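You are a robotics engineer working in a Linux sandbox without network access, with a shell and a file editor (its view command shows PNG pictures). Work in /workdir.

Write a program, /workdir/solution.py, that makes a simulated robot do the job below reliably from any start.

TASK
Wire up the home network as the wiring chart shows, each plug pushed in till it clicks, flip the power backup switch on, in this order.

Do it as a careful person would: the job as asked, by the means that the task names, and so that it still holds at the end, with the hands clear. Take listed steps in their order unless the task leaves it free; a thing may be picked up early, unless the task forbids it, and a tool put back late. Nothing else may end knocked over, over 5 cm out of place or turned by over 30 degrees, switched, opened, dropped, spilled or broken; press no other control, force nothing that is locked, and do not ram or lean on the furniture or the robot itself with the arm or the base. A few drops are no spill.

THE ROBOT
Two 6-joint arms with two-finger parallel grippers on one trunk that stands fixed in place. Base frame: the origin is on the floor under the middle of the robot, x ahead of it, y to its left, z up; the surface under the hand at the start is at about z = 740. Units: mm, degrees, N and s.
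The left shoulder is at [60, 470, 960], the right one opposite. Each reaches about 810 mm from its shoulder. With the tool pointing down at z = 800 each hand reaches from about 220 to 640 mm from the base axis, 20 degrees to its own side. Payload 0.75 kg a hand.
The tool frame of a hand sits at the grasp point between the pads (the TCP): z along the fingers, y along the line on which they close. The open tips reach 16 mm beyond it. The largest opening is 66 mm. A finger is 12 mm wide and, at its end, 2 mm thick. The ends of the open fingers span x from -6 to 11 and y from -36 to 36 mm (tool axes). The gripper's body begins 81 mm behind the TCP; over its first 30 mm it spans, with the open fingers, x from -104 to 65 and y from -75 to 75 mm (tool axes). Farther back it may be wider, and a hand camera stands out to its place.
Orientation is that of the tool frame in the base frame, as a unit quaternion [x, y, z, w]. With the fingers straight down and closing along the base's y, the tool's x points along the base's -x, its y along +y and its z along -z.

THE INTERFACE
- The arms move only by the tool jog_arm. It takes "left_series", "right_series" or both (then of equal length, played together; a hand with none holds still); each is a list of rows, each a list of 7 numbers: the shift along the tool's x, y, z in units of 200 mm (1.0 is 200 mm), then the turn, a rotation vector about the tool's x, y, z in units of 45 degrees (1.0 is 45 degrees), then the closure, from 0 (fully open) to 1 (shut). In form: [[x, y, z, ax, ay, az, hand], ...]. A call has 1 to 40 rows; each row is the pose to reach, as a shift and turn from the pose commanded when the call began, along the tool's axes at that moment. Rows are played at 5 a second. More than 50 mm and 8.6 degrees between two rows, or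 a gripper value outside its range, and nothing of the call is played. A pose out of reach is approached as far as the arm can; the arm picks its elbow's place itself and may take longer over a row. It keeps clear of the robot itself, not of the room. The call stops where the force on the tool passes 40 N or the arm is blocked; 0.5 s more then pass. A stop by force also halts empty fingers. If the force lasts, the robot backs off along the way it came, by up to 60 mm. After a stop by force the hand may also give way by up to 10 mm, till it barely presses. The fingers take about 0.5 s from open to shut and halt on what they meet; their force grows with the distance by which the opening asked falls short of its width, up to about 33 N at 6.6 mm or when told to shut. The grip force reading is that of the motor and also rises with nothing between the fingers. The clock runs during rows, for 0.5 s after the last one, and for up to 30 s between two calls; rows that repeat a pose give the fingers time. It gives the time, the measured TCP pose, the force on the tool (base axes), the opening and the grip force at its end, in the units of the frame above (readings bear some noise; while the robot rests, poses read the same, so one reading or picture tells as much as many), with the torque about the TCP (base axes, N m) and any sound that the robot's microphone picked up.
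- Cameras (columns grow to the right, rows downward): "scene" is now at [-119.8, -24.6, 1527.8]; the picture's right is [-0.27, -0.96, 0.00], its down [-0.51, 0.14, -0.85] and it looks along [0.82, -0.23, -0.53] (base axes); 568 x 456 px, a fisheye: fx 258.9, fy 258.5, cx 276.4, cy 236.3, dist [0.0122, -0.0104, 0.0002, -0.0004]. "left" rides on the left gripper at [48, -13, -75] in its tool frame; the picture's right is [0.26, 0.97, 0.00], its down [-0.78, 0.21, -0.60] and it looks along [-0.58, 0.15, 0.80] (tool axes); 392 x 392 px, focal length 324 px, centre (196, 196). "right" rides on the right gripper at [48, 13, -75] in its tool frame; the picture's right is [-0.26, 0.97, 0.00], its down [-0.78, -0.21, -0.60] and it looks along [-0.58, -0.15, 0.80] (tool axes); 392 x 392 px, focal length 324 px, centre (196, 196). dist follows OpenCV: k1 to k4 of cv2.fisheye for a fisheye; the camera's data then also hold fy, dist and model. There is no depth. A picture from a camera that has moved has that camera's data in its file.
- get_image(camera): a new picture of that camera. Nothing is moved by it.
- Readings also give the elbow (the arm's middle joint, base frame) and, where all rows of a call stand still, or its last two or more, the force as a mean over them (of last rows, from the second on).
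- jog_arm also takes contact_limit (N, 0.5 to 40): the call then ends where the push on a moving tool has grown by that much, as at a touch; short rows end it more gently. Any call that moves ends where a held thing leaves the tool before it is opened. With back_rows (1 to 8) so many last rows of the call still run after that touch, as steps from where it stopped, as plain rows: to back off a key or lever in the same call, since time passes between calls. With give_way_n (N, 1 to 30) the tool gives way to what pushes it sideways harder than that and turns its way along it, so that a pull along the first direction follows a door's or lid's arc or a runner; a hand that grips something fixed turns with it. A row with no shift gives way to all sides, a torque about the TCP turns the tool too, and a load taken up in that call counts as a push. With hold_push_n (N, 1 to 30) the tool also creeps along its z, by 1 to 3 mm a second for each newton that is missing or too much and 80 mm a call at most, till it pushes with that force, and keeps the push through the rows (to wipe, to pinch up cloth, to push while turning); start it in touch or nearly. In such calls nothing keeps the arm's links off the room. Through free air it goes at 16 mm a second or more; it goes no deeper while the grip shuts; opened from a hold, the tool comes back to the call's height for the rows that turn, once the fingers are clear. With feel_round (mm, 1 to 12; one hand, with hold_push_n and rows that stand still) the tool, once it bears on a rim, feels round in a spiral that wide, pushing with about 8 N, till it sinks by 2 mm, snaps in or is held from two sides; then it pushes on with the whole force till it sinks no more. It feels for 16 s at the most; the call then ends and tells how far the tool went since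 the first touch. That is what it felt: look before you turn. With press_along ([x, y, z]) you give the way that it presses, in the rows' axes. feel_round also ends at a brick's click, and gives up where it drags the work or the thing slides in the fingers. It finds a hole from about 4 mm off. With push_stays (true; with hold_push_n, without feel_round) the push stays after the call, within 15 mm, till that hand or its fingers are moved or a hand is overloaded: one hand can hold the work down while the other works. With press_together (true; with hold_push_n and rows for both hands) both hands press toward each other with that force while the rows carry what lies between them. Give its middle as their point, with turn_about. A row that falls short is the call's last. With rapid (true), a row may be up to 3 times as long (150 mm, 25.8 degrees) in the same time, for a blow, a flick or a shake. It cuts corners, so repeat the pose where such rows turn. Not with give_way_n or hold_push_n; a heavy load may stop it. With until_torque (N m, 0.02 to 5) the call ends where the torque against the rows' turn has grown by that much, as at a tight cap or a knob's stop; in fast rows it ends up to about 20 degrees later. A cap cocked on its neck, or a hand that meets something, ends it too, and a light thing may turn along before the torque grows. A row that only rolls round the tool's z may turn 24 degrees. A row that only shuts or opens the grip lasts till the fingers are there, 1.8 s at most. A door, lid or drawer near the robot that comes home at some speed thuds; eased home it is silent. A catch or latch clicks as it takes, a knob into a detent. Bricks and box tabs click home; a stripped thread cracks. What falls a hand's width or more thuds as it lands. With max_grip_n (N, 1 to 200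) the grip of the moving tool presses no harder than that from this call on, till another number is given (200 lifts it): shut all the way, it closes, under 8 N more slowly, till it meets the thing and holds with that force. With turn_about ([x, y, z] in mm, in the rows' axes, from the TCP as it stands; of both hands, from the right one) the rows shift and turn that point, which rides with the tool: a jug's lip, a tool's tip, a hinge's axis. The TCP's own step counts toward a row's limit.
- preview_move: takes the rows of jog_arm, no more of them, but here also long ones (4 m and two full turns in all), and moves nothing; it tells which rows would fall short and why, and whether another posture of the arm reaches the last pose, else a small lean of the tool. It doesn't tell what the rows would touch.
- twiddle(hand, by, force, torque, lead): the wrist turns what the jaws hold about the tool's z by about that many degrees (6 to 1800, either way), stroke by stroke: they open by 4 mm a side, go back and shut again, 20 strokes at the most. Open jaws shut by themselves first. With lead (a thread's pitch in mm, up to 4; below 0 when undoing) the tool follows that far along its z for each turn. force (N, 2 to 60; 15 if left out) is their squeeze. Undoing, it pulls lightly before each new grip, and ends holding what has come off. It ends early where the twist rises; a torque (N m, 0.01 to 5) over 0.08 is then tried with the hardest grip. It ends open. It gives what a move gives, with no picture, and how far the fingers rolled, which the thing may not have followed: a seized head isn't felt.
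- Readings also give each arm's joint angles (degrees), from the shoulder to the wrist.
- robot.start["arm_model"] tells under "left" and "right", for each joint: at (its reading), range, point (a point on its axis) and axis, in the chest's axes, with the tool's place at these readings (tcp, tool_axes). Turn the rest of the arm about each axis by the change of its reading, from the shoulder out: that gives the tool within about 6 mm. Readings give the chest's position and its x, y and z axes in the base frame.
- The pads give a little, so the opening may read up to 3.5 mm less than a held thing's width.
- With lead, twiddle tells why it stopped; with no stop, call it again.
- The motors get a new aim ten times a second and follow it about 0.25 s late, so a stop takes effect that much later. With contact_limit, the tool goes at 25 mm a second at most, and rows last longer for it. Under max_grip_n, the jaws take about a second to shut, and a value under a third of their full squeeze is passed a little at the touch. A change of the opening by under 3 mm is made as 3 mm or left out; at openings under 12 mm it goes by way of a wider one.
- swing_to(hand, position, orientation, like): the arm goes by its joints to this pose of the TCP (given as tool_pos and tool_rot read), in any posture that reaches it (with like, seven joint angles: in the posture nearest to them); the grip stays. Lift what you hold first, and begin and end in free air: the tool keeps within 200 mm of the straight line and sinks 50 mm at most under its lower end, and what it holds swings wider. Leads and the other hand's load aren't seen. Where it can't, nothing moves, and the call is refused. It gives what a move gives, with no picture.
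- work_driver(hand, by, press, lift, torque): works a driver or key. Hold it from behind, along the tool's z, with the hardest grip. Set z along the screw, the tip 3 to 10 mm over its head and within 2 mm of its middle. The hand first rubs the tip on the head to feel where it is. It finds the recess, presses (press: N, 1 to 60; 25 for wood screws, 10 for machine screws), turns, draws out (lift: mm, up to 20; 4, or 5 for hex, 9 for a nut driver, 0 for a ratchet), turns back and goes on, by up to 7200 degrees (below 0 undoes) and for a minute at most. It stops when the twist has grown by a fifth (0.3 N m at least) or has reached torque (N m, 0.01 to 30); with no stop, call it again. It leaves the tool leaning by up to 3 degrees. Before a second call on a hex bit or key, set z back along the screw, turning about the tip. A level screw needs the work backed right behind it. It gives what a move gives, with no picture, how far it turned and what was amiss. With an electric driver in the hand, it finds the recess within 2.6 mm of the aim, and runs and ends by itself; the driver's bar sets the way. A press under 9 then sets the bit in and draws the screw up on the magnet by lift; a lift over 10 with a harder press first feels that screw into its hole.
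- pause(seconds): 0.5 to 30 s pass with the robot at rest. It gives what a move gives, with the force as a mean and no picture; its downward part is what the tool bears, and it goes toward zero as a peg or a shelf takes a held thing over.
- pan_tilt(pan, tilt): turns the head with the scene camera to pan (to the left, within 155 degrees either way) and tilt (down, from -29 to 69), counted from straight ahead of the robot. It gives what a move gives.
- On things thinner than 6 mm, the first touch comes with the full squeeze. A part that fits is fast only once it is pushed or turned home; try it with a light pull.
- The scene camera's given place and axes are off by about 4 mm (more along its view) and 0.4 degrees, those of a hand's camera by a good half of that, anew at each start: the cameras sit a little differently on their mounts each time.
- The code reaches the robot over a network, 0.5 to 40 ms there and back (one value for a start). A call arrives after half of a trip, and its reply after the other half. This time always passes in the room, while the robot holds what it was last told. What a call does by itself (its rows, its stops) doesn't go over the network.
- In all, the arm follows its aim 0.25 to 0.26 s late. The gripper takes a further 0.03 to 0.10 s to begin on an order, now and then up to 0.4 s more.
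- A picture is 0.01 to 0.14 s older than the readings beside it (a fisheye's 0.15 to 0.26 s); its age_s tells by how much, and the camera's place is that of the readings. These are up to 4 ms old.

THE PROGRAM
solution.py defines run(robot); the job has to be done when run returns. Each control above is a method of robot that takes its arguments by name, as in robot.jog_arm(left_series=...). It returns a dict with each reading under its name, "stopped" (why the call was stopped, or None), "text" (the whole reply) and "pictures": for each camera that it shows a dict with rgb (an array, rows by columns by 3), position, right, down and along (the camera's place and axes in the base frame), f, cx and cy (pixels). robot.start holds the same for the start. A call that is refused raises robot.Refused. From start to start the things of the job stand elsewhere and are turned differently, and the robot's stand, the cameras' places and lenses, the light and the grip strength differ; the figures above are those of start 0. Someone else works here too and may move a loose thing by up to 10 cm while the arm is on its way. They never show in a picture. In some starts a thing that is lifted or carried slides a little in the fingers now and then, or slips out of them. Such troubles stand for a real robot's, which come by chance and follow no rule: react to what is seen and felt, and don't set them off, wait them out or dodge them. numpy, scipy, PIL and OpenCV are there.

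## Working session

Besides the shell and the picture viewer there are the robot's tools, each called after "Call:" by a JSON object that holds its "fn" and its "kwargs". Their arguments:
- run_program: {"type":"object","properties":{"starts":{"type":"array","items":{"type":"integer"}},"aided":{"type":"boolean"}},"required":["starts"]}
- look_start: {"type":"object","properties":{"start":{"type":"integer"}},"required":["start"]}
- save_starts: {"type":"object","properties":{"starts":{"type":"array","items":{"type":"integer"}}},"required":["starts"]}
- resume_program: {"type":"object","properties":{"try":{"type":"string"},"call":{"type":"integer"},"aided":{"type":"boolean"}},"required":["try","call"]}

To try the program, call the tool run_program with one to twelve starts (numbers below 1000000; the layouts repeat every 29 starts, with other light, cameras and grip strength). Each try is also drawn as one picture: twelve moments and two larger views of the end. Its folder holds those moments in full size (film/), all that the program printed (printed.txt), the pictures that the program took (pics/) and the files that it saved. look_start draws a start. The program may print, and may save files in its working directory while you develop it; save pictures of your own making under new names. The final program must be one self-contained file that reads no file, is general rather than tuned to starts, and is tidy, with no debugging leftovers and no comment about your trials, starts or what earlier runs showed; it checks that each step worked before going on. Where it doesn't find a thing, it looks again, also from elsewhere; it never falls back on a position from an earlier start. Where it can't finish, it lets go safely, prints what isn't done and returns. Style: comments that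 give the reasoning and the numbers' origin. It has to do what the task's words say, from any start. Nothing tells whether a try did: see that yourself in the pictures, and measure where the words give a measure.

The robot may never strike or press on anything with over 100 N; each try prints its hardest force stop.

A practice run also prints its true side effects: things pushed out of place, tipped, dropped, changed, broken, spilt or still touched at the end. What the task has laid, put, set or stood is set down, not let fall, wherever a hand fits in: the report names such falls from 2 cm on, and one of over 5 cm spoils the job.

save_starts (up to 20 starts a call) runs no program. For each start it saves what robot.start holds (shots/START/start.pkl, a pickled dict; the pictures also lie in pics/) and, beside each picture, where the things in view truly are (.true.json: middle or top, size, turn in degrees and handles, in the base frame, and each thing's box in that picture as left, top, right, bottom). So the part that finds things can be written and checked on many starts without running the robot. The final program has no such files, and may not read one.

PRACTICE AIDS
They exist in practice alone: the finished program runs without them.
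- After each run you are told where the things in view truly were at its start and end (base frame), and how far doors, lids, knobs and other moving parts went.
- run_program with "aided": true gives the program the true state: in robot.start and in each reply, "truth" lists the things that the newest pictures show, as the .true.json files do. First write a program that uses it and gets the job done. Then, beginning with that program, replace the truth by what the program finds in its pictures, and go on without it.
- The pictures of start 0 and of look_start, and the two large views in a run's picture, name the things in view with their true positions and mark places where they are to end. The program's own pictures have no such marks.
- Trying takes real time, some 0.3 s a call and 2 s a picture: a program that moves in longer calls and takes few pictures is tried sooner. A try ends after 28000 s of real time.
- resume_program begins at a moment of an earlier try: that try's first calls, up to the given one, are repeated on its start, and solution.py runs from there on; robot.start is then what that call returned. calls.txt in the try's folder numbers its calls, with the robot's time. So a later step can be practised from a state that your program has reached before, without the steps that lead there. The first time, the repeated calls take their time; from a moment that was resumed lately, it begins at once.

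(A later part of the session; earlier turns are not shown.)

```bash
cd /workdir; sed -n 1,420p src/p5_job.py
```

```text
# ------------------------------------------------------------------------------------------------
# The job
# ------------------------------------------------------------------------------------------------
# The rocker switch, by triangulation: its near end, which is pressed for on, and the red mark on
# its far end when it is off and when it is on.
ROCKER, MARK_OFF, MARK_ON = np.array([(51, 160, 75), (66, 160, 74.2), (64, 160, 77.5)])
# A plug in the fingers: its pose in the tool frame, as last seen and when the fingers had just
# shut; the socket that it is meant for; and its pose where it was taken.
Held = namedtuple('Held', 'colour pose gripped socket origin')


class Job:
    def __init__(self, robot):
        self.robot = robot
        self.arms = [Arm(robot, hand, pose()) for hand in ('left', 'right')]
        self.active = None
        self.middle = 0.0               # the row's y straight ahead of the robot
        self.seated = {}                # socket: colour
        self.loose = []                 # Sightings
        self.traces = {colour: np.zeros(PLAN.shape[:2], np.float32) for colour in CHART}
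        self.held = None
        self.switched = False

    # ---- getting to know the place

    def prepare(self):
        """Finds the row, then lets each arm learn its errors from pictures of it."""
        for arm in self.arms:           # out of the scene camera's way
            arm.move(tool_pose((300, 420 * arm.side, TABLE_Z + 310)))
        for pan, tilt in ((0, 48), (-15, 40), (15, 55)):
            self.robot.pan_tilt(pan=pan, tilt=tilt)
            row, score = find_row(self.robot.get_image(camera='scene')['pictures']['scene'])
            if score > .6:
                break
        else:
            raise Setback('the row of devices was not found')
        self.middle = -row[1, 3]
        for arm in self.arms:
            arm.row = row
            arm.adopt(arm.errors)
        for arm in self.arms[::-1]:
            self.use(arm)
            self.calibrate(arm)

    def calibrate(self, arm):
        # From high and safe to low and close, with all joints at various angles.
        views = [tool_pose((x, self.middle + y * arm.side, z), yaw * arm.side, pitch)
                 for x, y, z, yaw, pitch in (
                     (-150, 250, 170, 0, 10), (-100, 330, 130, -25, 5), (-110, 300, 70, -20, 30),
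                     (-80, 200, 65, 20, 20), (-140, 130, 120, 25, 25), (-90, 60, 110, -20, 25),
                     (-60, 30, 60, 0, 35), (-160, 50, 70, -15, 20))]
        arm.move(views[0])
        pictures = []
        for opening in (30, FULL_OPENING):
            arm.grip(opening)
            pictures.append((arm.picture(), arm.opening))
        arm.measure_mount(pictures)
        for view in views:
            arm.move(view)
            arm.orient(arm.picture(), arm.unhidden())
        if len(arm.fixes) < 5:
            raise Setback(f'the {arm.hand} hand could not make out the row')

    def park(self, arm):
        arm.travel(tool_pose((-220, self.middle + 420 * arm.side, 250)))

    def use(self, arm):
        """Only one arm works at a time; the other waits high up on its own side."""
        if self.active not in (None, arm):
            self.park(self.active)
        self.active = arm

    # ---- looking

    def observe(self, sockets_too=False):
        """Takes a picture with the working hand, and learns from the row in it."""
        arm = self.active
        rgb, known = arm.picture(), arm.unhidden()
        for socket, colour in self.seated.items():
            known &= ~silhouette(arm.camera, colour, home(socket), 4)
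        own = self.held and silhouette(arm.camera, self.held.colour, arm.tool @ self.held.pose, 8)
        arm.orient(rgb, known & ~own if self.held else known)
        return View(rgb, arm.camera, arm.unhidden() if sockets_too else known, sockets_too or bool(self.held))

    def face(self, point, distance, yaws=(0,), arms=None, steepest=-20):
        """Brings a hand's camera over a point, as steeply as it can be.  Tells whether one can."""
        arms = arms or sorted(self.arms, key=lambda arm: -arm.side * (point[1] - self.middle))
        for pitch, turned, arm in ((p, y, a) for p in range(steepest, 41, 10) for a in arms
                                   for y in (*yaws, -25 * a.side)):
            tool = tool_pose((0, 0, 0), turned, pitch)
            # The fingers hide the lower part of the picture, so the point goes above its middle.
            tool = pose(point - apply(tool @ arm.mount, (0, -.1 * distance, distance))) @ tool
            if tool[2, 3] > 65 and arm.reaches(tool) and not collides(
                    tool, FULL_OPENING, obstacles(self.seated), 12):
                self.use(arm)
                arm.travel(tool)
                if arm.opening < 50:
                    arm.grip(FULL_OPENING)
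                return True
        return False

    def look(self, point, *how):
        """Looks down on a point and notes what lies around it.  Returns the View, or None."""
        if not self.face(np.array(point, float), *how):
            return None
        view = self.observe()
        seen = view.at(view.table, plan_at(CABLE)) > .9
        for colour, trace in self.traces.items():
            trace[seen] = view.at(view.lead[colour], plan_at(CABLE))[seen]
        found = [plug for colour in CHART if self.open_sockets(colour)
                 for plug in view.loose_plugs(colour)]
        self.loose = found + [old for old in self.loose if not view.shows(old.pose) and not any(
            new.colour == old.colour and np.linalg.norm((new.pose - old.pose)[:2, 3]) < 25
            for new in found)]
        return view

    def open_sockets(self, colour):
        return [socket for socket in CHART[colour][1:] if socket not in self.seated]

    def sighted(self, colour):
        return [plug for plug in self.loose if plug.colour == colour]

    def forget(self, colour):
        self.loose = [plug for plug in self.loose if plug.colour != colour]
        self.traces[colour][:] = 0

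    def search(self, colour, places, yaw=0.0):
        """Looks at one place after another till no loose plug of this colour is missing."""
        for x, y in places:
            if len(self.sighted(colour)) >= len(self.open_sockets(colour)):
                return
            self.look((x, y, 0), 290, [yaw])

    def sweep(self, colour, count):
        """Searches the whole table, each time from other places and directions."""
        x, shift, yaw = ((-115, 75, 0), (-235, 0, 0), (-70, -50, -40), (-160, 40, 40))[count % 4]
        goal = SOCKET_Y[self.open_sockets(colour)[0]]
        ys = sorted(np.arange(-380, 400, 150) + shift, key=lambda y: abs(y - goal))
        self.search(colour, [(x, y) for y in ys], yaw)

    def survey(self):
        # Pictures from 290 mm span 340 mm, so places 150 mm apart show everything twice.
        for y in np.arange(370, -400, -150):
            for x in (-250, -115):
                self.look((x, y, 0), 290)

    def course(self, colour):
        """The places that a lead covers: the largest patch of its colour, bridged where others
        cross it.  That leaves out shadows which pass for black."""
        mask = cv2.morphologyEx((self.traces[colour] > .5).astype(np.uint8), cv2.MORPH_OPEN, np.ones((2, 2)))
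        labels = cv2.connectedComponents(cv2.dilate(mask, np.ones((17, 17))))[1] * mask
        return PLAN[labels == np.bincount(labels[labels > 0], minlength=2)[1:].argmax() + 1]

    def clutter(self, colour):
        """A map of what is in a lead's way: the other leads, and all under the finished ones."""
        others = sum(trace for name, trace in self.traces.items() if name != colour)
        loops = [under_loop(name) for name in CHART if name != colour and not self.open_sockets(name)]
        return np.clip(others + sum(loops), 0, 1)

    # ---- dragging leads into the open

    def bend_of(self, colour, course):
        """Where to pinch a U, the direction across its cable there, and the U's open end."""
        plugs = [plug.pose[:2, 3] for plug in self.sighted(colour)]
        front = np.mean(plugs if len(plugs) == 2 else course[course[:, 0] > course[:, 0].max() - 50], 0)
        crowding = on_plan(cv2.blur(self.clutter(colour), (25, 25)), course)
        merit = np.linalg.norm(course - front, axis=1) - 400 * crowding - 5 * np.maximum(0, EDGE - course[:, 0])
        piece = course[np.linalg.norm(course - course[merit.argmax()], axis=1) < 11]
        along = np.linalg.svd(piece - piece.mean(0))[2][0]
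        return piece.mean(0), np.degrees(np.arctan2(along[1], along[0])), front

    def plan_drag(self, colour, avoid, arms=None):
        """The arm and its poses for dragging a lead to where its plugs are easier to take, or None.

        It has to get off the places that are marked in the map `avoid`.
        """
        course = self.course(colour)
        if len(course) < 400:           # less than a third of a lead
            return None
        bend, along, front = self.bend_of(colour, course)
        ends = course[np.linalg.norm(course - bend, axis=1) > np.linalg.norm(front - bend) - 35]
        clutter = self.clutter(colour)
        crowding = cv2.blur(clutter, (41, 41))
        goal = np.array([0, np.mean([SOCKET_Y[socket] for socket in CHART[colour][1:]])])
        helper = self.inserters(colour, CHART[colour][1])[0][1]

        def trouble(drag):
            plugs, whole = dragged(ends[::8], drag), dragged(course[::8], drag)
            pointing = dragged(front, drag) - drag.places[-1]
            tool = tool_pose((*plugs.mean(0), 20), np.degrees(np.arctan2(pointing[1], pointing[0])), PITCHES[0])
            # The second end stays where it lies if that is within 270 mm of the sockets.
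            return (30 * on_plan(crowding, plugs, 1).mean() + 6 * on_plan(clutter, whole, 1).mean()
                    + max(0, np.linalg.norm(plugs.mean(0) - goal) - 270) / 50
                    + ramp(helper.stretch(tool), WRIST_REACH - 60, WRIST_REACH)
                    + min(5, on_plan(avoid, whole).sum()))

        def effort(drag):
            sweeping = np.mean([on_plan(clutter, dragged(course[::8], drag, k)).mean() for k in (12, 18, 24)])
            return (.5 + np.linalg.norm(np.diff(drag.places, axis=0), axis=1).sum() / 600
                    + drag.squeeze / 15 + 3 * sweeping)

        as_it_lies = trouble(Drag([bend], [0], 0))
        options = sorted(((trouble(drag) + effort(drag), drag) for drag in drags(bend, front)),
                         key=lambda option: option[0])
        arms = arms or sorted(self.arms, key=lambda arm: -arm.side * (bend[1] - self.middle))
        for drag in [drag for cost, drag in options[:30] if cost < as_it_lies]:
            for pitch, arm in ((pitch, arm) for pitch in (0, 20, 35) for arm in arms):
                yaw = wrapped(2 * (along + 90 * arm.side)) / 2 - 90 * arm.side
                tools = [pinch(drag.places[k], yaw + drag.turns[k], pitch) for k in (0, 7, 15, 23, 31)]
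                if all(arm.stretch(tool) < WRIST_REACH - 10 for tool in tools) and all(
                        arm.reaches(tool) and not collides(tool, 20, obstacles([])) for tool in tools):
                    return arm, tools
        return None

    def draw_out(self, colour, avoid):
        """Drags a lead by its bend, if that helps.  Tells whether it did so."""
        plan = self.plan_drag(colour, avoid)
        if plan:
            arm, tools = plan
            self.look((*tools[0][:2, 3], 0), 220, [arm.yaw(tools[0])], [arm])
            plan = self.plan_drag(colour, avoid, [arm])
        if plan is None:
            return False
        arm, tools = plan
        front = self.bend_of(colour, self.course(colour))[2]
        self.use(arm)
        arm.travel(pose((0, 0, 30)) @ tools[0], 90)
        self.come_down(Grasp(0, arm, pose((0, 0, -1)) @ tools[0], 18, None), CABLE + 3)
        arm.grip(0)
        if not 1 < arm.opening < CABLE + 2:
            raise Setback(f'the fingers closed to {arm.opening:.1f} mm on the cable')
        self.forget(colour)
        for tool in tools:              # high enough for the fingertips to pass over plugs
            if np.linalg.norm(difference(pose((0, 0, 18)) @ tool, arm.tool)) > 10:
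                arm.move(pose((0, 0, 18)) @ tool, step=12)
        arm.move(pose((0, 0, 3)) @ tools[-1], step=5)
        self.let_go()
        bend = tools[-1][:2, 3]
        plugs = apply(tools[-1] @ inverse(tools[0]), (*front, 0))[:2]
        self.look((*(bend + 2 * plugs) / 3, 0), 290)
        self.search(colour, [plugs, front])
        return True

    def make_room(self, colour, tries):
        """Drags a lead into the open, or another one off its plugs.  Tells whether it did."""
        plugs = cv2.blur(self.traces[colour], (11, 11)) > .6    # a cable fills 0.4 of that square
        jobs = [] if keyed(colour) else [(colour, np.zeros_like(plugs))]
        jobs += [(other, widened(plugs, 25)) for other in CHART
                 if other != colour and (self.traces[other] * widened(plugs, 9)).sum() > 25]
        for name, avoid in jobs:
            if len(self.open_sockets(name)) == 2 and tries[name] < 2:
                tries[name] += 1
                if self.draw_out(name, avoid):
                    return True
        return False

    # ---- choosing

    def inserters(self, colour, socket):
        """The arms and pitches with which a plug can be pushed into a socket, best first."""
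        ways = [(pitch / 100 + max(0, arm.stretch(home(socket) @ hold(colour, pitch)) - 555) / 25,
                 arm, pitch) for arm in self.arms for pitch in PITCHES]
        return sorted((way for way in ways if way[0] < 1.9), key=lambda way: way[0])

    def socket_for(self, plug):
        """The socket for a plug, and how far (0 to 1) it has to cross its own lead to get there.

        The left end of a U gets the left socket.  An end that is carried across the other one
        twists the lead, which then rolls that one over or stands up in a coil.
        """
        sockets = self.open_sockets(plug.colour)
        rest = [other.pose[:2, 3] for other in self.sighted(plug.colour)
                if other is not plug] or self.course(plug.colour)
        if len(sockets) == 1 or not len(rest):
            return sockets[0], 0.0
        left = turn(z=heading(plug.pose))[:2, 1]
        side = np.copysign(1, (plug.pose[:2, 3] - np.mean(rest, 0)) @ left)
        socket = max(sockets, key=lambda socket: side * SOCKET_Y[socket])
        return socket, ramp(side * (plug.pose[:2, 3] - home(socket)[:2, 3]) @ left, 0, 90)

    def plan_grasp(self, plug, socket, arms=None):
        """The cheapest grasp of a loose plug, or None."""
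        boxes = obstacles(self.seated)
        ways = [(*way, socket) for way in self.inserters(plug.colour, socket)]
        ways += [(2.2 + abs(pitch - 26) / 100, arm, pitch, None) for arm in self.arms
                 for pitch in (26, 34, 42, 10, 0, -15)]
        options = [(cost + effort, arm, aim if low < CABLE else None, (pitch, along, low, room))
                   for cost, along, low, room in finger_places(plug)
                   for effort, arm, pitch, aim in ways if arm in (arms or self.arms)]
        for cost, arm, aim, how in sorted(options, key=lambda option: option[0]):
            tool, opening = tool_at(plug, *how)
            if (arm.stretch(tool) < WRIST_REACH and not collides(tool, opening, boxes)
                    and arm.reaches(tool) and arm.reaches(pose((0, 0, 30)) @ tool, WRIST_REACH + 5)):
                return Grasp(cost, arm, tool, opening, aim)
        return None

    def choose(self, colour, close):
        """The end of a lead to take next, its socket and its grasp; or None."""
        choices = []
        for plug in self.sighted(colour):
            socket, crossing = self.socket_for(plug)
            grasp = self.plan_grasp(plug, socket)
            if grasp:                   # a plug in the close view needs no second look
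                cost = grasp.cost + (12 if keyed(colour) else 5) * crossing - .6 * (plug.view is close)
                choices.append((cost, plug, socket, grasp))
        return min(choices, key=lambda choice: choice[0])[1:] if choices else None

    # ---- taking and laying down

    def take(self, plug, socket, grasp):
        """Grips a plug that has just been looked at, and lifts it.  Returns the grasp used."""
        arm, colour = grasp.arm, plug.colour
        # The view from above gave the plug's place.  One from the side tells its tilt, which has
        # to be right within 3 degrees or the nose jams, and one from behind its roll.
        views = [plug.view]
        yaws = sorted(heading(plug.pose) + np.array([-65, 65]),
                      key=lambda yaw: abs(wrapped(yaw - arm.bearing(grasp.tool))))
        if self.face(plug.pose[:3, 3], 200, yaws, [arm], 0):
            views.append(self.observe())
        self.use(arm)
        arm.travel(pose((0, 0, 28)) @ grasp.tool, 90)
        views.append(self.observe())
        lying, agreement = max((fit_lying(colour, views, plug.pose, 8, roll) for roll in (-15, 15)),
                               key=lambda fit: fit[1])
        if agreement < .7:
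            raise Setback('the plug is no longer where it was')
        grasp = self.plan_grasp(plug._replace(pose=lying), socket, [arm])
        if grasp is None:
            raise Setback('the plug lies so that the hand can\'t take it')
        self.come_down(grasp, shape_of(colour).height, crowded=plug.room.min() < 12)
        self.seize(colour, lying, socket)
        if plug.covered[ALONG > 0].any() or lying[0, 3] > -70:      # out from under what is over it
            arm.move(pose(turn(z=heading(lying)) @ (-25, 0, 6)) @ arm.tool, step=8)
        arm.move(pose((0, 0, 45)) @ arm.tool, step=12)
        return grasp

    def come_down(self, grasp, height, crowded=False):
        """Lowers the open fingers beside a thing: first over its top, then straight down.

        Among cables they come shut and open only there, so that no raised cable gets between them.
        """
        arm, up = grasp.arm, np.cross(grasp.tool[:3, 1], np.cross((0, 0, 1), grasp.tool[:3, 1]))
        arm.grip(2 if crowded else grasp.opening)
        arm.move(pose(up * (height + 4)) @ grasp.tool)
        arm.nudge(difference(pose(up * (height + 1)) @ grasp.tool, arm.tool))
        if crowded:
            arm.grip(grasp.opening)
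        arm.nudge(difference(pose(up * (height - 1)) @ grasp.tool, arm.tool))
        for above in np.linspace(height - 1, 0, 4)[1:]:
            arm.nudge(difference(pose(up * above) @ grasp.tool, arm.tool) * [.5, .5, 1, .5, .5, .5])
        arm.lag = np.clip(arm.lag, -SLACK, SLACK)

    def seize(self, colour, plug, socket):
        arm = self.active
        arm.grip(0)
        # The pads give by about 1 mm.  A wider grip has caught a cable as well.
        if not -2.5 < arm.opening - shape_of(colour).width < 1:
            raise Setback(f'the fingers closed to {arm.opening:.1f} mm on the plug')
        # The fingers have centred the plug and turned it into their plane.
        seen = inverse(arm.tool) @ plug
        tilt = np.degrees(np.arctan2(-seen[2, 0], seen[0, 0]))
        gripped = pose(seen[:3, 3] * [1, 0, 1], turn(y=tilt))
        self.held = Held(colour, gripped, gripped, socket, plug)

    def holding(self):
        return self.held and self.active.opening > shape_of(self.held.colour).width - 3.5

    def check_grip(self):
        """Measures the held plug anew, and makes sure that it still sits as it was gripped."""
        arm, colour, gripped = self.active, self.held.colour, self.held.gripped
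        if not self.holding():
            raise Setback('the plug slipped out of the fingers')
        view = self.observe()
        plug, agreement = fit_held(colour, view, arm.tool @ gripped)
        if agreement < .75:
            plug, agreement = fit_held(colour, view, arm.tool @ gripped, 5)
        self.held = self.held._replace(pose=inverse(arm.tool) @ plug)
        slip = difference(self.held.pose, gripped)
        if agreement < .6 or np.linalg.norm(slip[:3]) > 4 or np.linalg.norm(slip[3:]) > 8:
            raise Setback('the plug has shifted in the fingers')

    def free_spot(self):
        """A clear place where the held plug can be laid, and taken again for its socket.

        A cable that is bent or pushed together throws its plug about, so the plug is swung round
        the lead's middle, about 170 mm behind where it lay.
        """
        arm, (colour, held, _, socket, plug) = self.active, self.held
        grip = inverse(held)
        mess = cv2.blur(self.clutter(colour), (39, 61)) + 2 * cv2.blur(self.clutter(colour), (23, 41))
        ways = self.inserters(colour, socket)
        ways = [way for way in ways if way[0] < ways[0][0] + .3]
        bend = apply(plug, (-170, 0, 0))
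        alone = len(self.open_sockets(colour)) == 1     # the other end can't follow
        spots = []
        for x, y in lattice(np.arange(-280, -75, 10), np.arange(-400, 400, 8), [0])[:, :2].astype(int):
            natural = np.degrees(np.arctan2(y - bend[1], x - bend[0]))
            cost = (20 * mess[x - PLAN[0, 0, 0], y - PLAN[0, 0, 1]] + abs(x + 130) / 300
                    + (abs(y - plug[1, 3]) + abs(y - SOCKET_Y[socket])) / 300
                    + abs(np.hypot(x - bend[0], y - bend[1]) - 170) / (60 if alone else 200))
            spots += [(cost + abs(off) / (40 if alone else 200), (x, y), natural + off)
                      for off in (-40, -20, 0, 20, 40)]
        for _, place, yaw in sorted(spots):
            spot = pose((*place, shape_of(colour).height / 2), turn(z=yaw))
            if (arm.stretch(spot @ grip) < WRIST_REACH and any(
                    other.stretch(spot @ hold(colour, pitch)) < WRIST_REACH - 20 for _, other, pitch in ways)
                    and arm.reaches(spot @ grip)):
                return spot
        return pose((-230, self.middle + 30 * arm.side, shape_of(colour).height / 2))

    def lay_down(self, spot):
        arm = self.active
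        tool = spot @ inverse(self.held.pose)
        tool = pose((0, 0, max(0, .8 - lowest_tip(tool, 0)))) @ tool
        arm.travel(pose((0, 0, 20)) @ tool, 80)
        arm.move(pose((0, 0, 5)) @ tool, step=6)
        arm.move(tool, step=3)
        self.let_go()
```

```bash
cd /workdir; sed -n 420,700p src/p5_job.py; cat j1.py; cat tr.py
```

```text
        self.let_go()

    def let_go(self):
        """Opens the fingers and rises; if a cable holds them back, it tries to slip it off."""
        arm, self.held = self.active, None
        for opening, aside in ((arm.opening + 12, 0), (45, 0), (14, 20), (14, -40)):
            arm.grip(opening)
            try:
                if aside:
                    arm.move(pose((0, aside, 0)) @ arm.tool, step=8)
                arm.move(pose((-8, 0, 50)) @ arm.tool, step=12)
                return
            except Setback:
                continue
        raise Setback(f'the {arm.hand} hand is caught')

    # ---- plugging in

    def push(self, offset):
        """One try at the socket with the tip set off by (y, z).  Returns how it ended, and where."""
        arm, (colour, held, _, socket, _) = self.active, self.held
        nose = shape_of(colour).nose
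        tip = held @ pose((BODY / 2 + nose, 0, 0))
        mouth = np.array([0, SOCKET_Y[socket], SOCKET_Z])
        goal = pose(mouth + (0, *offset))
        # Once all joints have taken up their slack in a run-up, small steps stay within 0.5 mm.
        arm.move(pose((-24, 0, 0)) @ goal @ inverse(tip))
        slack = []
        for _ in range(20):
            off = difference(arm.tool @ tip, goal)
            if off[0] > (-2.2 if np.hypot(*off[1:3]) < .9 else -1):
                break
            if not arm.nudge(np.r_[3.5 if off[0] < -8 else 1.5 if off[0] < -2.2 else .6, -.4 * off[1:]]):
                return 'blocked', None
            slack.append(arm.lag)
        if np.hypot(*off[1:3]) > 1.3 or len(slack) < 3:
            return 'blocked', None
        slack, force, landed = np.mean(slack[-3:], 0), 0.0, None
        clicks = arm.heard.count('snap')
        # A nose that has gone in askew jams, and is freed by rocking the plug about its tip.
        tilt, tilts = 0, [2, 4, 6, 3, 0, -2, -4, -6, -3, 0]
        for _ in range(50):
            before = (arm.tool @ tip)[:3, 3]
            # Outside, the tip is steered to the goal; inside, the socket guides it.
            aside = (goal[:3, 3] - before) * [0, .5, .5] * (before[0] < 1.2)
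            target = pose(before + aside + (1.2, 0, 0), turn(y=tilt)) @ inverse(tip)
            going = arm.press(target, slack, (force, 0, 0), before)
            now = (arm.tool @ tip)[:3, 3] - mouth
            if landed is None and now[0] > -.3:
                landed = now[1:]
            if arm.heard.count('snap') > clicks:
                if going:               # a last push, to be sure that it is all the way in
                    arm.press(pose((.6, 0, 0)) @ arm.tool, slack, (min(force, 12), 0, 0), before)
                break
            # On a device's front the tip gives by under 1 mm; with 11 N it is 4 mm into a socket.
            if not going or not tilts or (now[0] < 2.4 and force > 11):
                break
            if force > 19 and now[0] - before[0] < .5:
                tilt = tilts.pop(0)
            # The arm's spring is about 2.6 N per mm: what the step fell short is asked as force.
            # Sockets take up to 19 N, and with the joints' friction 40 N stop the arm.
            force = np.clip(force + 2.6 * (1.2 - (now[0] - before[0])), 0, 21)
        arm.aim(arm.angles)
        clicked = arm.heard.count('snap') > clicks and now[0] > nose - 7
        return 'home' if clicked else 'missed' if now[0] < 2.4 else 'stuck', now[1:] if landed is None else landed

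    def back_off(self):
        arm = self.active
        arm.move(pose((-8, 0, 0)) @ arm.tool, step=2)
        away = -BODY / 2 - shape_of(self.held.colour).nose - 42 - (arm.tool @ self.held.pose)[0, 3]
        arm.move(pose((away, 0, 0)) @ arm.tool, step=6)

    def plug_in(self):
        """Pushes the held plug home.  After a miss the likeliest place left is tried next."""
        arm, colour, socket = self.active, self.held.colour, self.held.socket
        places = lattice(np.arange(-5, 5.1, .25), np.arange(-6, 6.1, .25), [0])[:, :2]
        belief = (1 + (places ** 2 / [1.0, 1.7]).sum(1) / 3) ** -2.5

        def catches(landed):            # a socket's funnel takes a tip that is 1.5 mm off
            return ramp(np.abs(places - landed).max(1), 2.0, 1.0)

        offset, endings = np.zeros(2), Counter()
        while endings.total() < 9 and endings['stuck'] < 2 and endings['missed'] < 5:
            self.check_grip()
            tool = home(socket) @ inverse(self.held.pose)
            if not arm.reaches(tool, 600) or collides(tool, arm.opening, obstacles([]), -1):
                raise Setback('the plug has tipped in the fingers')
            ending, landed = self.push(offset)
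            if ending == 'home':
                self.seated[socket] = colour
                self.let_go()
                return
            endings[ending] += 1
            if ending != 'blocked':
                belief = belief * (1 - (.9 if ending == 'missed' else .3) * catches(landed))
                offset = max(places[::7], key=lambda place: belief @ catches(place))
            self.back_off()
        raise Setback('the plug would not go in')

    def handle(self, plug, socket, grasp):
        """Takes a plug and plugs it in or lays it down, then looks where its lead has got to."""
        arm, colour = grasp.arm, plug.colour
        places = [other.pose[:2, 3] for other in self.sighted(colour) if other is not plug]
        try:
            if self.take(plug, socket, grasp).socket:
                before = pose((-shape_of(colour).nose - 42, 0, 0)) @ home(socket)
                arm.travel(before @ inverse(self.held.pose), 90)
                self.plug_in()
        except Setback as setback:
            print(f'{colour} plug: {setback}')
        self.forget(colour)
        if socket not in self.seated:
            places[:0] = self.put_down() + [plug.pose[:2, 3]]
        # An end that is dragged follows the other one.
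        between = (plug.pose[1, 3] + SOCKET_Y[socket]) / 2
        self.search(colour, places + [(-130, between), (-220, plug.pose[1, 3])])

    def put_down(self):
        """Empties the working hand and lifts it.  Returns the place of a plug that it let go."""
        arm = self.active
        if self.holding():
            spot = self.free_spot()
            self.lay_down(spot)
            return [spot[:2, 3]]
        places = [arm.tool[:2, 3]] if self.held else []
        if self.held or arm.tool[2, 3] < 60:
            self.let_go()
        return places

    def wire(self, colour):
        """Works on one lead till both its ends are in, or till it seems no use."""
        sweeps, drags_tried, close = 0, Counter(), None
        for _ in range(20):
            if not self.open_sockets(colour) or sweeps > 4 or self.popped():
                return
            if self.make_room(colour, drags_tried):
                continue
            choice = self.choose(colour, close)
            if choice is None:
                self.sweep(colour, sweeps)
                sweeps += 1
            elif choice[0].view is close:
                self.handle(*choice)
            else:                       # things move, so a plug is taken only after a close look
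                plug, _, grasp = choice
                close = self.look(plug.pose[:3, 3], 190, [heading(plug.pose)], [grasp.arm])
                self.loose = [other for other in self.loose if other is not plug]

    # ---- checking

    def popped(self):
        return any('pop' in arm.heard for arm in self.arms)

    def inspect(self):
        """Looks at every plug in its socket; one that has come out has to be plugged in again."""
        for arm in self.arms:
            arm.heard = ''
        view = None
        for socket in sorted(self.seated, key=lambda socket: -self.active.side * SOCKET_Y[socket]):
            colour, agreement = self.seated[socket], 0
            for yaw in (None, 0, 35, -35):      # at first, the last picture may do
                if yaw is not None and self.face(home(socket)[:3, 3] - (0, 40 * self.active.side, 0), 190, [yaw]):
                    view = self.observe(sockets_too=True)
                if view and view.shows(home(socket)):
                    plug, agreement = fit_seated(colour, view, home(socket))
                    if agreement > .7:
                        break
            if agreement < .5:
                del self.seated[socket]
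            elif plug[0, 3] < -BODY / 2 - 2.5:
                self.reseat(socket, plug)
                view = None

    def reseat(self, socket, plug):
        """Takes a plug that hangs half out of its socket and pushes it home again."""
        colour = self.seated.pop(socket)
        _, arm, pitch = self.inserters(colour, socket)[0]
        shape = shape_of(colour)
        grasp = Grasp(0, arm, plug @ hold(colour, pitch), shape.width + 10, socket)
        self.use(arm)
        arm.travel(pose((0, 0, 40)) @ grasp.tool)
        self.come_down(grasp, shape.height, crowded=True)
        self.seize(colour, plug, socket)
        self.back_off()
        self.plug_in()

    def wire_all(self):
        """Wires lead after lead.  The sockets are inspected at the end, and after any pop."""
        self.survey()
        tries, inspected = Counter(), False
        for _ in range(40):
            todo = [colour for colour in CHART if self.open_sockets(colour) and tries[colour] < 3]
            try:
                if self.popped() or not (todo or inspected):
                    self.inspect()
                    inspected = True
                elif todo:
                    tries[todo[0]] += 1
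                    inspected = False
                    self.wire(todo[0])
                else:
                    return
            except Setback as setback:
                print(f'Setback: {setback}')
                self.put_down()

    # ---- the switch

    def switch_is_on(self):
        """Tells by the red mark, which rises by 3 mm; seen from a low angle that shifts it."""
        arm = self.active
        if not self.face(MARK_ON, 170, [0], [arm], 20):
            raise Setback('the switch can\'t be looked at')
        rgb = arm.picture()
        arm.orient(rgb, arm.unhidden())
        pixels = project(arm.camera, lattice(np.arange(58, 74, .25), np.arange(154, 166, .25), [75]))
        colours = sample(rgb.astype(np.float32), pixels[None])[0] + 8
        red = np.log(colours[:, 0] / colours[:, 1])
        weight = np.clip(red - (np.median(red) + red.max()) / 2, 0, None) + 1e-9
        off, on = np.linalg.norm(project(arm.camera, [MARK_OFF, MARK_ON]) - weight @ pixels / weight.sum(), axis=1)
        return on < off

    def flip_switch(self):
        """Presses the rocker's near end down with the shut fingertips, mm by mm, till it clicks."""
        arm = self.arms[0]
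        self.use(arm)
        # Pitched like this, the tips touch with one corner and the hand stays off the chart.
        tool = tool_pose((0, 0, 0), 0, 25)
        tool = pose(ROCKER - apply(tool, FINGER[2])) @ tool
        self.switch_is_on()             # its picture lets the arm learn this posture
        for _ in range(3):
            arm.travel(pose((0, 0, 25)) @ tool)
            arm.grip(0)
            arm.move(pose((0, 0, 9)) @ tool, step=6)
            arm.nudge(difference(pose((0, 0, 6)) @ tool, arm.tool))
            clicks = arm.heard.count('click')
            for _ in range(12):         # 6 mm of way, then at most 15 N on the arm's spring
                step = difference(tool, arm.tool) / 2
                if not arm.nudge(np.r_[step[:2], -1, step[3:]]) or arm.heard.count('click') > clicks:
                    break
            arm.move(pose((0, 0, 30)) @ arm.tool, step=8)
            self.switched = self.switch_is_on()
            if self.switched:
                return

    def withdraw(self):
        """Lays down whatever is held and takes the working hand away from the table."""
        if self.active:
            self.put_down()
            self.park(self.active)


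def run(robot):
    job = Job(robot)
    try:
        job.prepare()
        job.wire_all()
        if len(job.seated) == 2 * len(CHART):   # the power comes on only when all is wired
            job.flip_switch()
    except Setback as setback:
        print(f'Stopped: {setback}')
    try:
        job.withdraw()
    except Setback as setback:
        print(f'The hand could not be withdrawn: {setback}')
    undone = [f'{colour} lead to {device} {label}' for colour in CHART
              for device, label in job.open_sockets(colour)] + ['power backup switch'] * (not job.switched)
    print('Not done: ' + ', '.join(undone) if undone else 'All leads are plugged in and the switch is on.')
import sys
def ypr(P): return Rotation.from_matrix(P[:3,:3]).as_euler('ZYX',degrees=True).round().astype(int)
Base=Job
class Job(Base):
    def __init__(s,r): Base.__init__(s,r);s.out=open('trace.txt','w')
    def say(s,*a): print(f"[{len(s.robot.log)-1}]",*a,file=s.out,flush=True)
    def err(s,col,P):
        r=[r for n,k,r in s.robot.log if n=='get_image'][-1];c=apply(P,((shape_of(col).nose-10)/2,0,0))
        T=[t for t in r.get('truth',[]) if t['name'].startswith(col) and t['name'].endswith('plug') and np.linalg.norm(t['centre']-ORIGIN-c)<25]
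        if not T: return None
        t=min(T,key=lambda t:np.linalg.norm(t['centre']-ORIGIN-c));return np.r_[turn(z=-heading(P))@(c-(t['centre']-ORIGIN)),ypr(P)[1]-(90-t['tilt'])].round(1)
    def observe(s,*a,**k):
        v=Base.observe(s,*a,**k);a=s.active;r=s.robot.log[-1][2]
        s.robot.notes.append(dict(call=len(s.robot.log)-1,tag=sys._getframe(1).f_code.co_name,hand=a.hand,rgb=r['pictures'][a.hand]['rgb'],camera=a.camera,tool=a.tool,mount=a.mount,free=v.known,opening=a.opening,truth=r.get('truth'),origin=ORIGIN,held=s.held and tuple(s.held),seated=dict(s.seated)))
        return v
    def plan_grasp(s,plug,k,arms=None):
        g=Base.plan_grasp(s,plug,k,arms)
        if arms: s.say('  lies',ypr(plug.pose),'err',s.err(plug.colour,plug.pose),g and (g.socket,round(g.opening)))
        return g
    def found(s): s.say('  found',[(p.colour[:3],*p.pose[:2,3].round().astype(int).tolist()) for p in s.loose])
    def survey(s): s.say('SWEEP 0');Base.survey(s);s.found()
    def sweep(s,col,c): s.say('SWEEP',col,c);Base.sweep(s,col,c);s.found()
    def draw_out(s,col,avoid):
        s.plan=None;n=len(s.robot.log)
        try: r=Base.draw_out(s,col,avoid)
        except Setback as e: s.say('DRAG',col,'SETBACK',e);raise
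        if r: s.say(f'DRAG {col} from call {n}',s.plan[0].hand,'off' if avoid.any() else '',[(*T[:2,3].round().astype(int).tolist(),round(s.plan[0].yaw(T))) for T in (s.plan[1][0],s.plan[1][1],s.plan[1][-1])],'->',[(*p.pose[:2,3].round().astype(int).tolist(),round(heading(p.pose))) for p in s.sighted(col)])
        return r
    def plan_drag(s,*a): s.plan=Base.plan_drag(s,*a);return s.plan
    def take(s,plug,k,g):
        s.say('TAKE',plug.colour,plug.pose[:2,3].round(),f'yaw {heading(plug.pose):.0f} cost {g.cost:.1f} x{s.socket_for(plug)[1]:.1f} {g.arm.hand} p{np.degrees(np.arccos(-g.tool[2,2])):.0f}',g.socket and SOCKET_Y[g.socket],'room',plug.room.min(1),'cov',plug.covered.sum(),'end',3-len(s.open_sockets(plug.colour)))
        try: return Base.take(s,plug,k,g)
        except Setback as e: s.say('  SETBACK',e);raise
    def check_grip(s):
        try: Base.check_grip(s)
        finally:
            if s.holding(): s.say(f'  held w{s.active.opening:.1f} d',difference(inverse(s.held.gripped)@s.held[1],pose())[[0,1,2,4,5]].round(1),'err',s.err(s.held[0],s.active.tool@s.held[1]))
    def plug_in(s):
        try: return Base.plug_in(s)
        except Setback as e: s.say('  SETBACK',e);raise
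    def push(s,*a):
        a0=s.active;P=a0.press;log=[]
        def press(t,sl,f,p): log.append((f[0],ypr(t@s.held[1])[1]));return P(t,sl,f,p)
        a0.press=press
        try: r=Base.push(s,*a)
        finally: del a0.press
        s.say('  push',r[0],a[0],r[1] if r[1] is None else r[1].round(1),f"x {(s.active.tool@s.held[1])[0,3]+14:.1f}",*( [f'F{max(log)[0]:.0f}',f'tilt{log[-1][1]}'] if log else []));return r
    def lay_down(s,spot):
        s.say('  lay',spot[:2,3],round(heading(spot)));return Base.lay_down(s,spot)
    def inspect(s):
        global fit_seated
        F=fit_seated;log=[]
        def f(c,v,p):
            r=F(c,v,p);log.append(f'{c[:2]}{r[0][0,3]+14:.1f}/{r[1]:.2f}');return r
        fit_seated=f;pop=s.popped()
        try: Base.inspect(s)
        finally: fit_seated=F;s.say('CHECK','pop' if pop else '',*log,len(s.seated))
    def switch_is_on(s):
        r=Base.switch_is_on(s);s.say('SWITCH',r,s.active.heard[-20:]);return r
run=wrap(run)
import sys,glob,re
# compact trace: one line per TAKE; -a shows all, else only the troubled ones
allf='-a' in sys.argv
for pat in [a for a in sys.argv[1:] if a!='-a']:
  for d in sorted(glob.glob(f'/workdir/runs/{pat}*'),key=lambda d:int(d.split('start')[-1])):
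    if '_start' in pat and not d.endswith(pat): continue
    try: L=open(d+'/trace.txt').read().splitlines()
    except OSError: continue
    rows=[]
    for l in L:
        l=re.sub(r'\s+',' ',l).replace('[ ','[').replace('. ',' ').replace('.]',']');k,_,r=l.partition(' ')
        if r.startswith('TAKE'): rows.append(k+re.sub(r' cost \S+','',r[4:]))
        elif r.startswith(('SWEEP','CHECK','SWITCH','DRAG')): rows.append(k+' '+r)
        elif r.startswith('found'): rows[-1]+=' n=%d'%r.count('(')
        elif r.startswith('lies'): rows[-1]+=' '+r.split(' err')[0][5:]
        elif r.startswith('push'): rows[-1]+=' '+{'home':'H','missed':'m','stuck':'s','blocked':'b'}[r.split()[1]]
        elif r.startswith('SETBACK'): rows[-1]+=' !'+r[12:40]
        elif r.startswith('lay'): rows[-1]+=' '+r
    print(d.split('/')[-1],L[-1].split()[0],'H',sum(' H' in r for r in rows),'m',sum(r.count(' m ') for r in rows),'b',sum(r.count(' b ') for r in rows))
    for r in rows:
        if allf or not (re.search(r'\]( b)*( m)?( b)* H$',r) or 'SWEEP 0 n=12' in r or r.endswith(' ok')): print('  ',r)
```

```bash
cd /workdir; cat src/p3_plugs.py
```

```text
# ------------------------------------------------------------------------------------------------
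# Seeing plugs and leads
# ------------------------------------------------------------------------------------------------
# A plug is a rounded box with a metal nose in front and a tapered sleeve behind.  Its frame sits in
# the middle of the box, with x toward the nose.  Sizes come from silhouettes in close pictures.
Shape = namedtuple('Shape', 'width height rounding nose')
SHAPES = {'net': Shape(14, 13, 1.5, 13), 'usb': Shape(16, 10.4, 1.5, 9),
          'dc': Shape(11.4, 11.4, 2.7, 10), 'jack': Shape(10, 10, 2.6, 14)}
BODY, SLEEVE, CABLE = 28.0, 10.0, 4.5
# Each colour relative to the wood, in the plane of log(red / green) and log(blue / green): the
# sector that it falls in (degrees) and how far out it lies.  Shade moves a pixel little in there.
TINTS = {'yellow': (-120, -68, .75), 'orange': (-68, 25, .58), 'purple': (35, 98, .93),
         'blue': (98, 160, 1.15), 'green': (160, 240, .92)}
GREY = np.float32([-.17, .34])  # where black plastic and bare metal lie in that plane
PLAN = np.stack(np.mgrid[-342:10, -455:465], -1)        # the table before the row, mm by mm
ALONG = np.arange(-22, 27, 2)   # stations along a plug at which its surroundings are noted

# A loose plug: the free room to its left and right, and whether a cable lies over it, by station.
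Sighting = namedtuple('Sighting', 'colour pose room covered view')


def shape_of(colour):
    return SHAPES[CHART[colour][0]]


def ramp(value, low, high):
    return np.clip((value - low) / (high - low), 0, 1)


def lattice(xs, ys, zs):
    return np.stack(np.meshgrid(xs, ys, zs, indexing='ij'), -1).reshape(-1, 3).astype(float)


def plan_at(height):
    return np.dstack([PLAN, np.full(PLAN.shape[:2], height)])


@cache
def solids(colour):
    """Point clouds whose convex hulls are a plug's body, sleeve and nose."""
    shape = shape_of(colour)
    ball = lattice(*[[-1, -.45, -.01, .01, .45, 1]] * 3)
    ball = ball[np.abs(ball).max(1) == 1]
    core = np.array([BODY, shape.width, shape.height]) / 2 - shape.rounding
    body = np.sign(ball) * core + shape.rounding * ball / np.linalg.norm(ball, axis=1)[:, None]
    around = np.linspace(0, 2 * np.pi, 24, endpoint=False)
    sleeve = [np.c_[x + 0 * around, radius * np.cos(around), radius * np.sin(around)]
              for x, radius in ((-BODY / 2, 4.2), (-BODY / 2 - SLEEVE, 2.8))]
    y, z = np.divide(HOLES[CHART[colour][0]], 2)
    return body, np.vstack(sleeve), lattice([BODY / 2, BODY / 2 + shape.nose], [-y, y], [-z, z])


def silhouette(camera, colour, plug, margin):
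    """The pixels that a plug covers, and those within a margin of them."""
    mask = np.zeros((PIXELS, PIXELS), np.uint8)
    for part in solids(colour):
        points = apply(plug, part)
        if apply(inverse(camera), points)[:, 2].min() > 10:
            fill(mask, cv2.convexHull(project(camera, points).astype(np.float32))[:, 0])
    return cv2.dilate(mask, np.ones((2 * margin + 1,) * 2)) > 0


def outside_by(pixels, cloud):
    """How far pixels lie outside the convex hull of a cloud of pixels (inside: below zero)."""
    hull = cloud[cv2.convexHull(cloud.astype(np.float32), returnPoints=False)[:, 0]]
    edge = np.roll(hull, -1, 0) - hull
    normal = edge[:, ::-1] * [1, -1] / (np.linalg.norm(edge, axis=1)[:, None] + 1e-9)
    return (pixels @ normal.T - (cloud @ normal.T).max(0)).max(1)


class View:
    """A hand picture with its camera's pose, sorted into the leads' colours.

    Only the known pixels count: those not hidden by the fingers or by plugs in their sockets.
    """

    def __init__(self, rgb, camera, known, holding=False):
        self.camera, self.known, self.holding = camera, known, holding
        way = PIXEL_RAYS @ camera[:3, :3].T
        spot = camera[:3, 3] + way * (camera[2, 3] / np.maximum(-way[..., 2:], 1e-3))
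        # The wood reaches from the table's near edge to the board and to the next bench.
        self.table = known & (spot[..., 0] > -342) & (spot[..., 0] < 2) & (spot[..., 1] > -455)
        smooth = cv2.GaussianBlur(rgb.astype(np.float32), (0, 0), .7) + 8     # 8 tames dark noise
        wood = np.median(smooth[self.table if self.table.sum() > 2000 else known], 0)
        light = np.log(smooth / wood)
        tint = light[..., ::2] - light[..., 1:2]
        hue = (np.degrees(np.arctan2(tint[..., 1], tint[..., 0])) + 120) % 360 - 120
        depth = np.hypot(tint[..., 0], tint[..., 1])
        self.share = {colour: ramp(depth / full, .1, .9) * ramp(hue, low - 6, low + 6)
                      * ramp(hue, high + 6, high - 6) for colour, (low, high, full) in TINTS.items()}
        coloured = np.max(list(self.share.values()), 0)
        # Black plastic may be glossy and shaded wood dark, so black is told by its lack of the
        # wood's warmth.  The wood's own is found by closing over anything narrower than 24 mm.
        warmth = np.exp(light[..., ::2] - GREY) @ np.float32([1, -1])
        size = int(np.clip(24 * FOCAL / camera[2, 3], 15, 91)) | 1
        around = cv2.morphologyEx(cv2.blur(warmth * (known & (coloured < .3)), (3, 3)),
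                                  cv2.MORPH_CLOSE, np.ones((size, size)))
        self.share['black'] = (ramp(warmth / np.maximum(around, .05), .85, -.05)
                               * ramp(cv2.dilate(coloured, None), .8, .55))
        self.lead = {colour: share > (.75 if colour == 'black' else .5)
                     for colour, share in self.share.items()}

    def foreign(self, colour):
        """Pixels of other leads, which may lie over a plug of this colour."""
        others = np.max([self.share[name] for name in TINTS if name != colour], 0)
        return cv2.dilate((others > .6).astype(np.uint8), np.ones((5, 5))) > 0

    def usable(self, colour):
        """The pixels that tell where a plug is; only a held one is seen against the devices."""
        return (self.known if self.holding else self.table) & ~self.foreign(colour)

    def at(self, image, points):
        """An image of this view, read where a 2-D array of points in the row frame appears."""
        return sample(image.astype(np.float32), project(self.camera, points))

    def shows(self, plug):
        """Whether a plug lying there would be in full view, and from steep enough above."""
        way = plug[:3, 3] - self.camera[:3, 3]
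        extent = apply(plug, lattice(np.arange(-28, 23, 4), [-9, 0, 9], [0]))
        return self.at(self.known, extent[None]).mean() > .9 and np.hypot(*way[:2]) < -1.7 * way[2]

    def scale(self, plug):
        """Pixels per mm at a plug."""
        return FOCAL / np.linalg.norm(plug[:3, 3] - self.camera[:3, 3])

    def outside(self, pixels, plug, *parts):
        return np.min([outside_by(pixels, project(self.camera, apply(plug, part)))
                       for part in parts], 0)

    def near_body(self, pixels, colour, plug, margin):
        """The pixels around a plug's body; the far end of the sleeve, where the cable goes on,
        is left out."""
        body, _, nose = solids(colour)
        scale = self.scale(plug)
        pixels = pixels[np.abs(pixels - project(self.camera, plug[:3, 3])).max(1) < 32 * scale]
        near = self.outside(pixels, plug, np.vstack([body, (-BODY / 2 - 4, 0, 0)])) < margin * scale
        if colour == 'black':           # the metal nose may look black as well
            near &= self.outside(pixels, plug, nose + [3, 0, 0]) > .5 * scale
        return pixels[near]

    def outline(self, colour):
        """The places between pixels at which a colour ends, other than behind something."""
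        share, known = self.share[colour], self.usable(colour)
        edges = []
        for s, k, order in ((share, known, 1), (share.T, known.T, -1)):
            row, column = np.nonzero(((s[:, 1:] > .5) != (s[:, :-1] > .5)) & k[:, 1:] & k[:, :-1])
            a, b = s[row, column], s[row, column + 1]
            edges.append(np.c_[column + (.5 - a) / (b - a), row][:, ::order])
        return np.vstack(edges)

    def agreement(self, colour, plug):
        """How well a plug in this pose agrees with the picture, from 0 to 1."""
        pixels = self.near_body(np.argwhere(self.usable(colour)[::2, ::2])[:, ::-1] * 2, colour, plug, 3)
        model = self.outside(pixels, plug, *solids(colour)[:2]) < 0
        seen = self.share[colour][pixels[:, 1], pixels[:, 0]] > .5
        # At least 160 square mm of it have to show; a pixel here stands for four.
        return (model & seen).sum() / max((model | seen).sum(), 40 * self.scale(plug) ** 2)

    def loose_plugs(self, colour):
        """The plugs of a colour that lie on the table."""
        shape = shape_of(colour)
        signs = (2 * ramp(self.share[colour], .35, .6) - 1) * self.usable(colour)
        plan = self.at(signs, plan_at(shape.height / 2))
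        # Only a plug is 7 mm wide; there its pattern is tried in all directions: the colour on
        # the body and behind it, none of it beside the body and ahead of it.
        spots = np.argwhere(cv2.blur(plan, (7, 7))[::2, ::2] > .7)[:2000] * 2
        if not len(spots):
            return []
        w = shape.width / 2
        zones = [(np.arange(-12, 13, 2), np.linspace(1.5 - w, w - 1.5, 4), .4),
                 (np.arange(-32, -15, 2), [-1, 1], .15), (np.arange(20, 33, 2), [-3, 0, 3], -.25),
                 (np.arange(-22, 12, 4), [-w - 4, w + 4], -.2)]
        pattern = np.vstack([lattice(xs, ys, [weight / len(xs) / len(ys)]) for xs, ys, weight in zones])
        yaws = np.arange(-180, 180, 10)
        scores = np.array([sample(plan, (spots[:, None] + pattern[:, :2] @ turn(z=yaw)[:2, :2].T)
                                  [..., ::-1]) @ pattern[:, 2] for yaw in yaws])
        fits, found = [], []
        while scores.max() > .5 and len(fits) < 12:
            k, n = np.unravel_index(scores.argmax(), scores.shape)
            guess = pose((*PLAN[tuple(spots[n])], 0), turn(z=yaws[k]))
            plug, agreement = fit_lying(colour, [self], guess, lean=2)
            fits.append((agreement + scores[k, n] / 2, agreement, plug))
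            scores[np.ix_(np.cos(np.radians(yaws - yaws[k])) > 0,
                          np.linalg.norm(spots - spots[n], axis=1) < 12)] = 0
        spine = lattice(np.arange(-14, 15, 2), [0], [0])
        for _, agreement, plug in sorted(fits, key=lambda fit: -fit[0]):
            if agreement > .7 and all(np.linalg.norm(apply(inverse(other) @ plug, spine) / [17, 7, 99],
                                                     axis=1).min() > 1 for other in found):
                found.append(plug)
        return [self.sighting(colour, plug) for plug in found if self.shows(plug)]

    def sighting(self, colour, plug):
        shape = shape_of(colour)
        others = (np.any(list(self.lead.values()), 0) & self.table
                  & ~silhouette(self.camera, colour, plug, 2))
        flat = pose((*plug[:2, 3], 0), turn(z=heading(plug)))
        away = np.arange(15)
        room = []
        for side in (1, -1):
            flank = apply(flat, lattice(ALONG, side * (shape.width / 2 + away), [CABLE / 2]))
            taken = self.at(others, flank.reshape(len(ALONG), -1, 3)) > .5
            taken = taken[:, 1:] & taken[:, :-1]        # anything thinner is a rim of shadow
            room.append(np.where(taken.any(1), taken.argmax(1), away[-1]))
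        top = apply(flat, lattice(ALONG, [-3, 0, 3], [shape.height + 1])).reshape(len(ALONG), -1, 3)
        covered = self.at(self.foreign(colour), top).max(1) > .5
        if colour != 'black':           # near the nose, black can't be told from its metal
            covered |= (self.at(self.lead['black'], top).max(1) > .5) & (ALONG < BODY / 2 - 3)
        return Sighting(colour, plug, np.array(room), covered, self)


def fit_plug(colour, views, place, prior, sigma, reach=3.0):
    """Fits the numbers that place() makes a pose of to a plug's outline in some views.

    The prior may be up to `reach` mm off.  Returns the pose and its agreement with the pictures.
    """
    parts, outlines = solids(colour)[:2], [view.outline(colour) for view in views]
    # Blur and shade swell or shrink an outline by about half a pixel; that is fitted along.
    x = prior = np.r_[prior, np.zeros(len(views))]
    sigma = np.r_[sigma, np.full(len(views), .5)]
    coarse = np.array([1, .7, .5, .35]) * reach * views[-1].scale(place(*x[:6]))
    for margin, scales in ((reach + 4, coarse), (4, (1.5, 1, .7, .7))):
        near = [view.near_body(outline, colour, place(*x[:6]), margin)
                for view, outline in zip(views, outlines)]

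        def residuals(x):
            return np.concatenate([view.outside(pixels, place(*x[:6]), *parts) - swell
                                   for view, pixels, swell in zip(views, near, x[6:])])

        # Neighbouring points of an outline share their errors: all together count as some 30.
        weight = np.sqrt(30 * len(views) / (sum(map(len, near)) + 1))
        x = robust_fit(residuals, x, prior, sigma * weight, scales)
    plug = place(*x[:6])
    return plug, np.mean([view.agreement(colour, plug) for view in views])


def fit_lying(colour, views, guess, lean, roll=0.0):
    """Fits a loose plug.  Its cable may hold it tilted by about `lean`, and rolled by twice that."""
    def resting(x, y, lift, roll, tilt, yaw):
        axes = turn(z=yaw) @ turn(y=tilt) @ turn(x=roll)
        lowest = (np.vstack(solids(colour)) @ axes[2]).min()
        return pose((x, y, max(lift, lift / 10) - lowest), axes)     # it can't sink into the table

    return fit_plug(colour, views, resting, (*guess[:2, 3], 0, roll, 0, heading(guess)),
                    (5, 5, lean / 8, 2 * lean, lean, 10))


def fit_held(colour, view, plug, doubt=1.5):
    """Fits a plug in the fingers.  One picture tells little about its distance, so that is kept."""
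    sight = apply(inverse(plug), view.camera[:3, 3])
    axes = turn(y=np.degrees(np.arctan2(sight[0], sight[2])))
    return fit_plug(colour, [view], lambda *x: plug @ pose(axes @ x[:3], turn(*x[3:])), np.zeros(6),
                    (doubt, .5, doubt / 10, .5, doubt, 1.5), 2 * doubt)


def fit_seated(colour, view, plug):
    """Fits a plug that sticks in a socket, where it can only have come out along its length."""
    return fit_plug(colour, [view], lambda *x: plug @ pose(x[:3], turn(*x[3:])), np.zeros(6),
                    (6, 1, .3, 1, 1, 1), 5)
```

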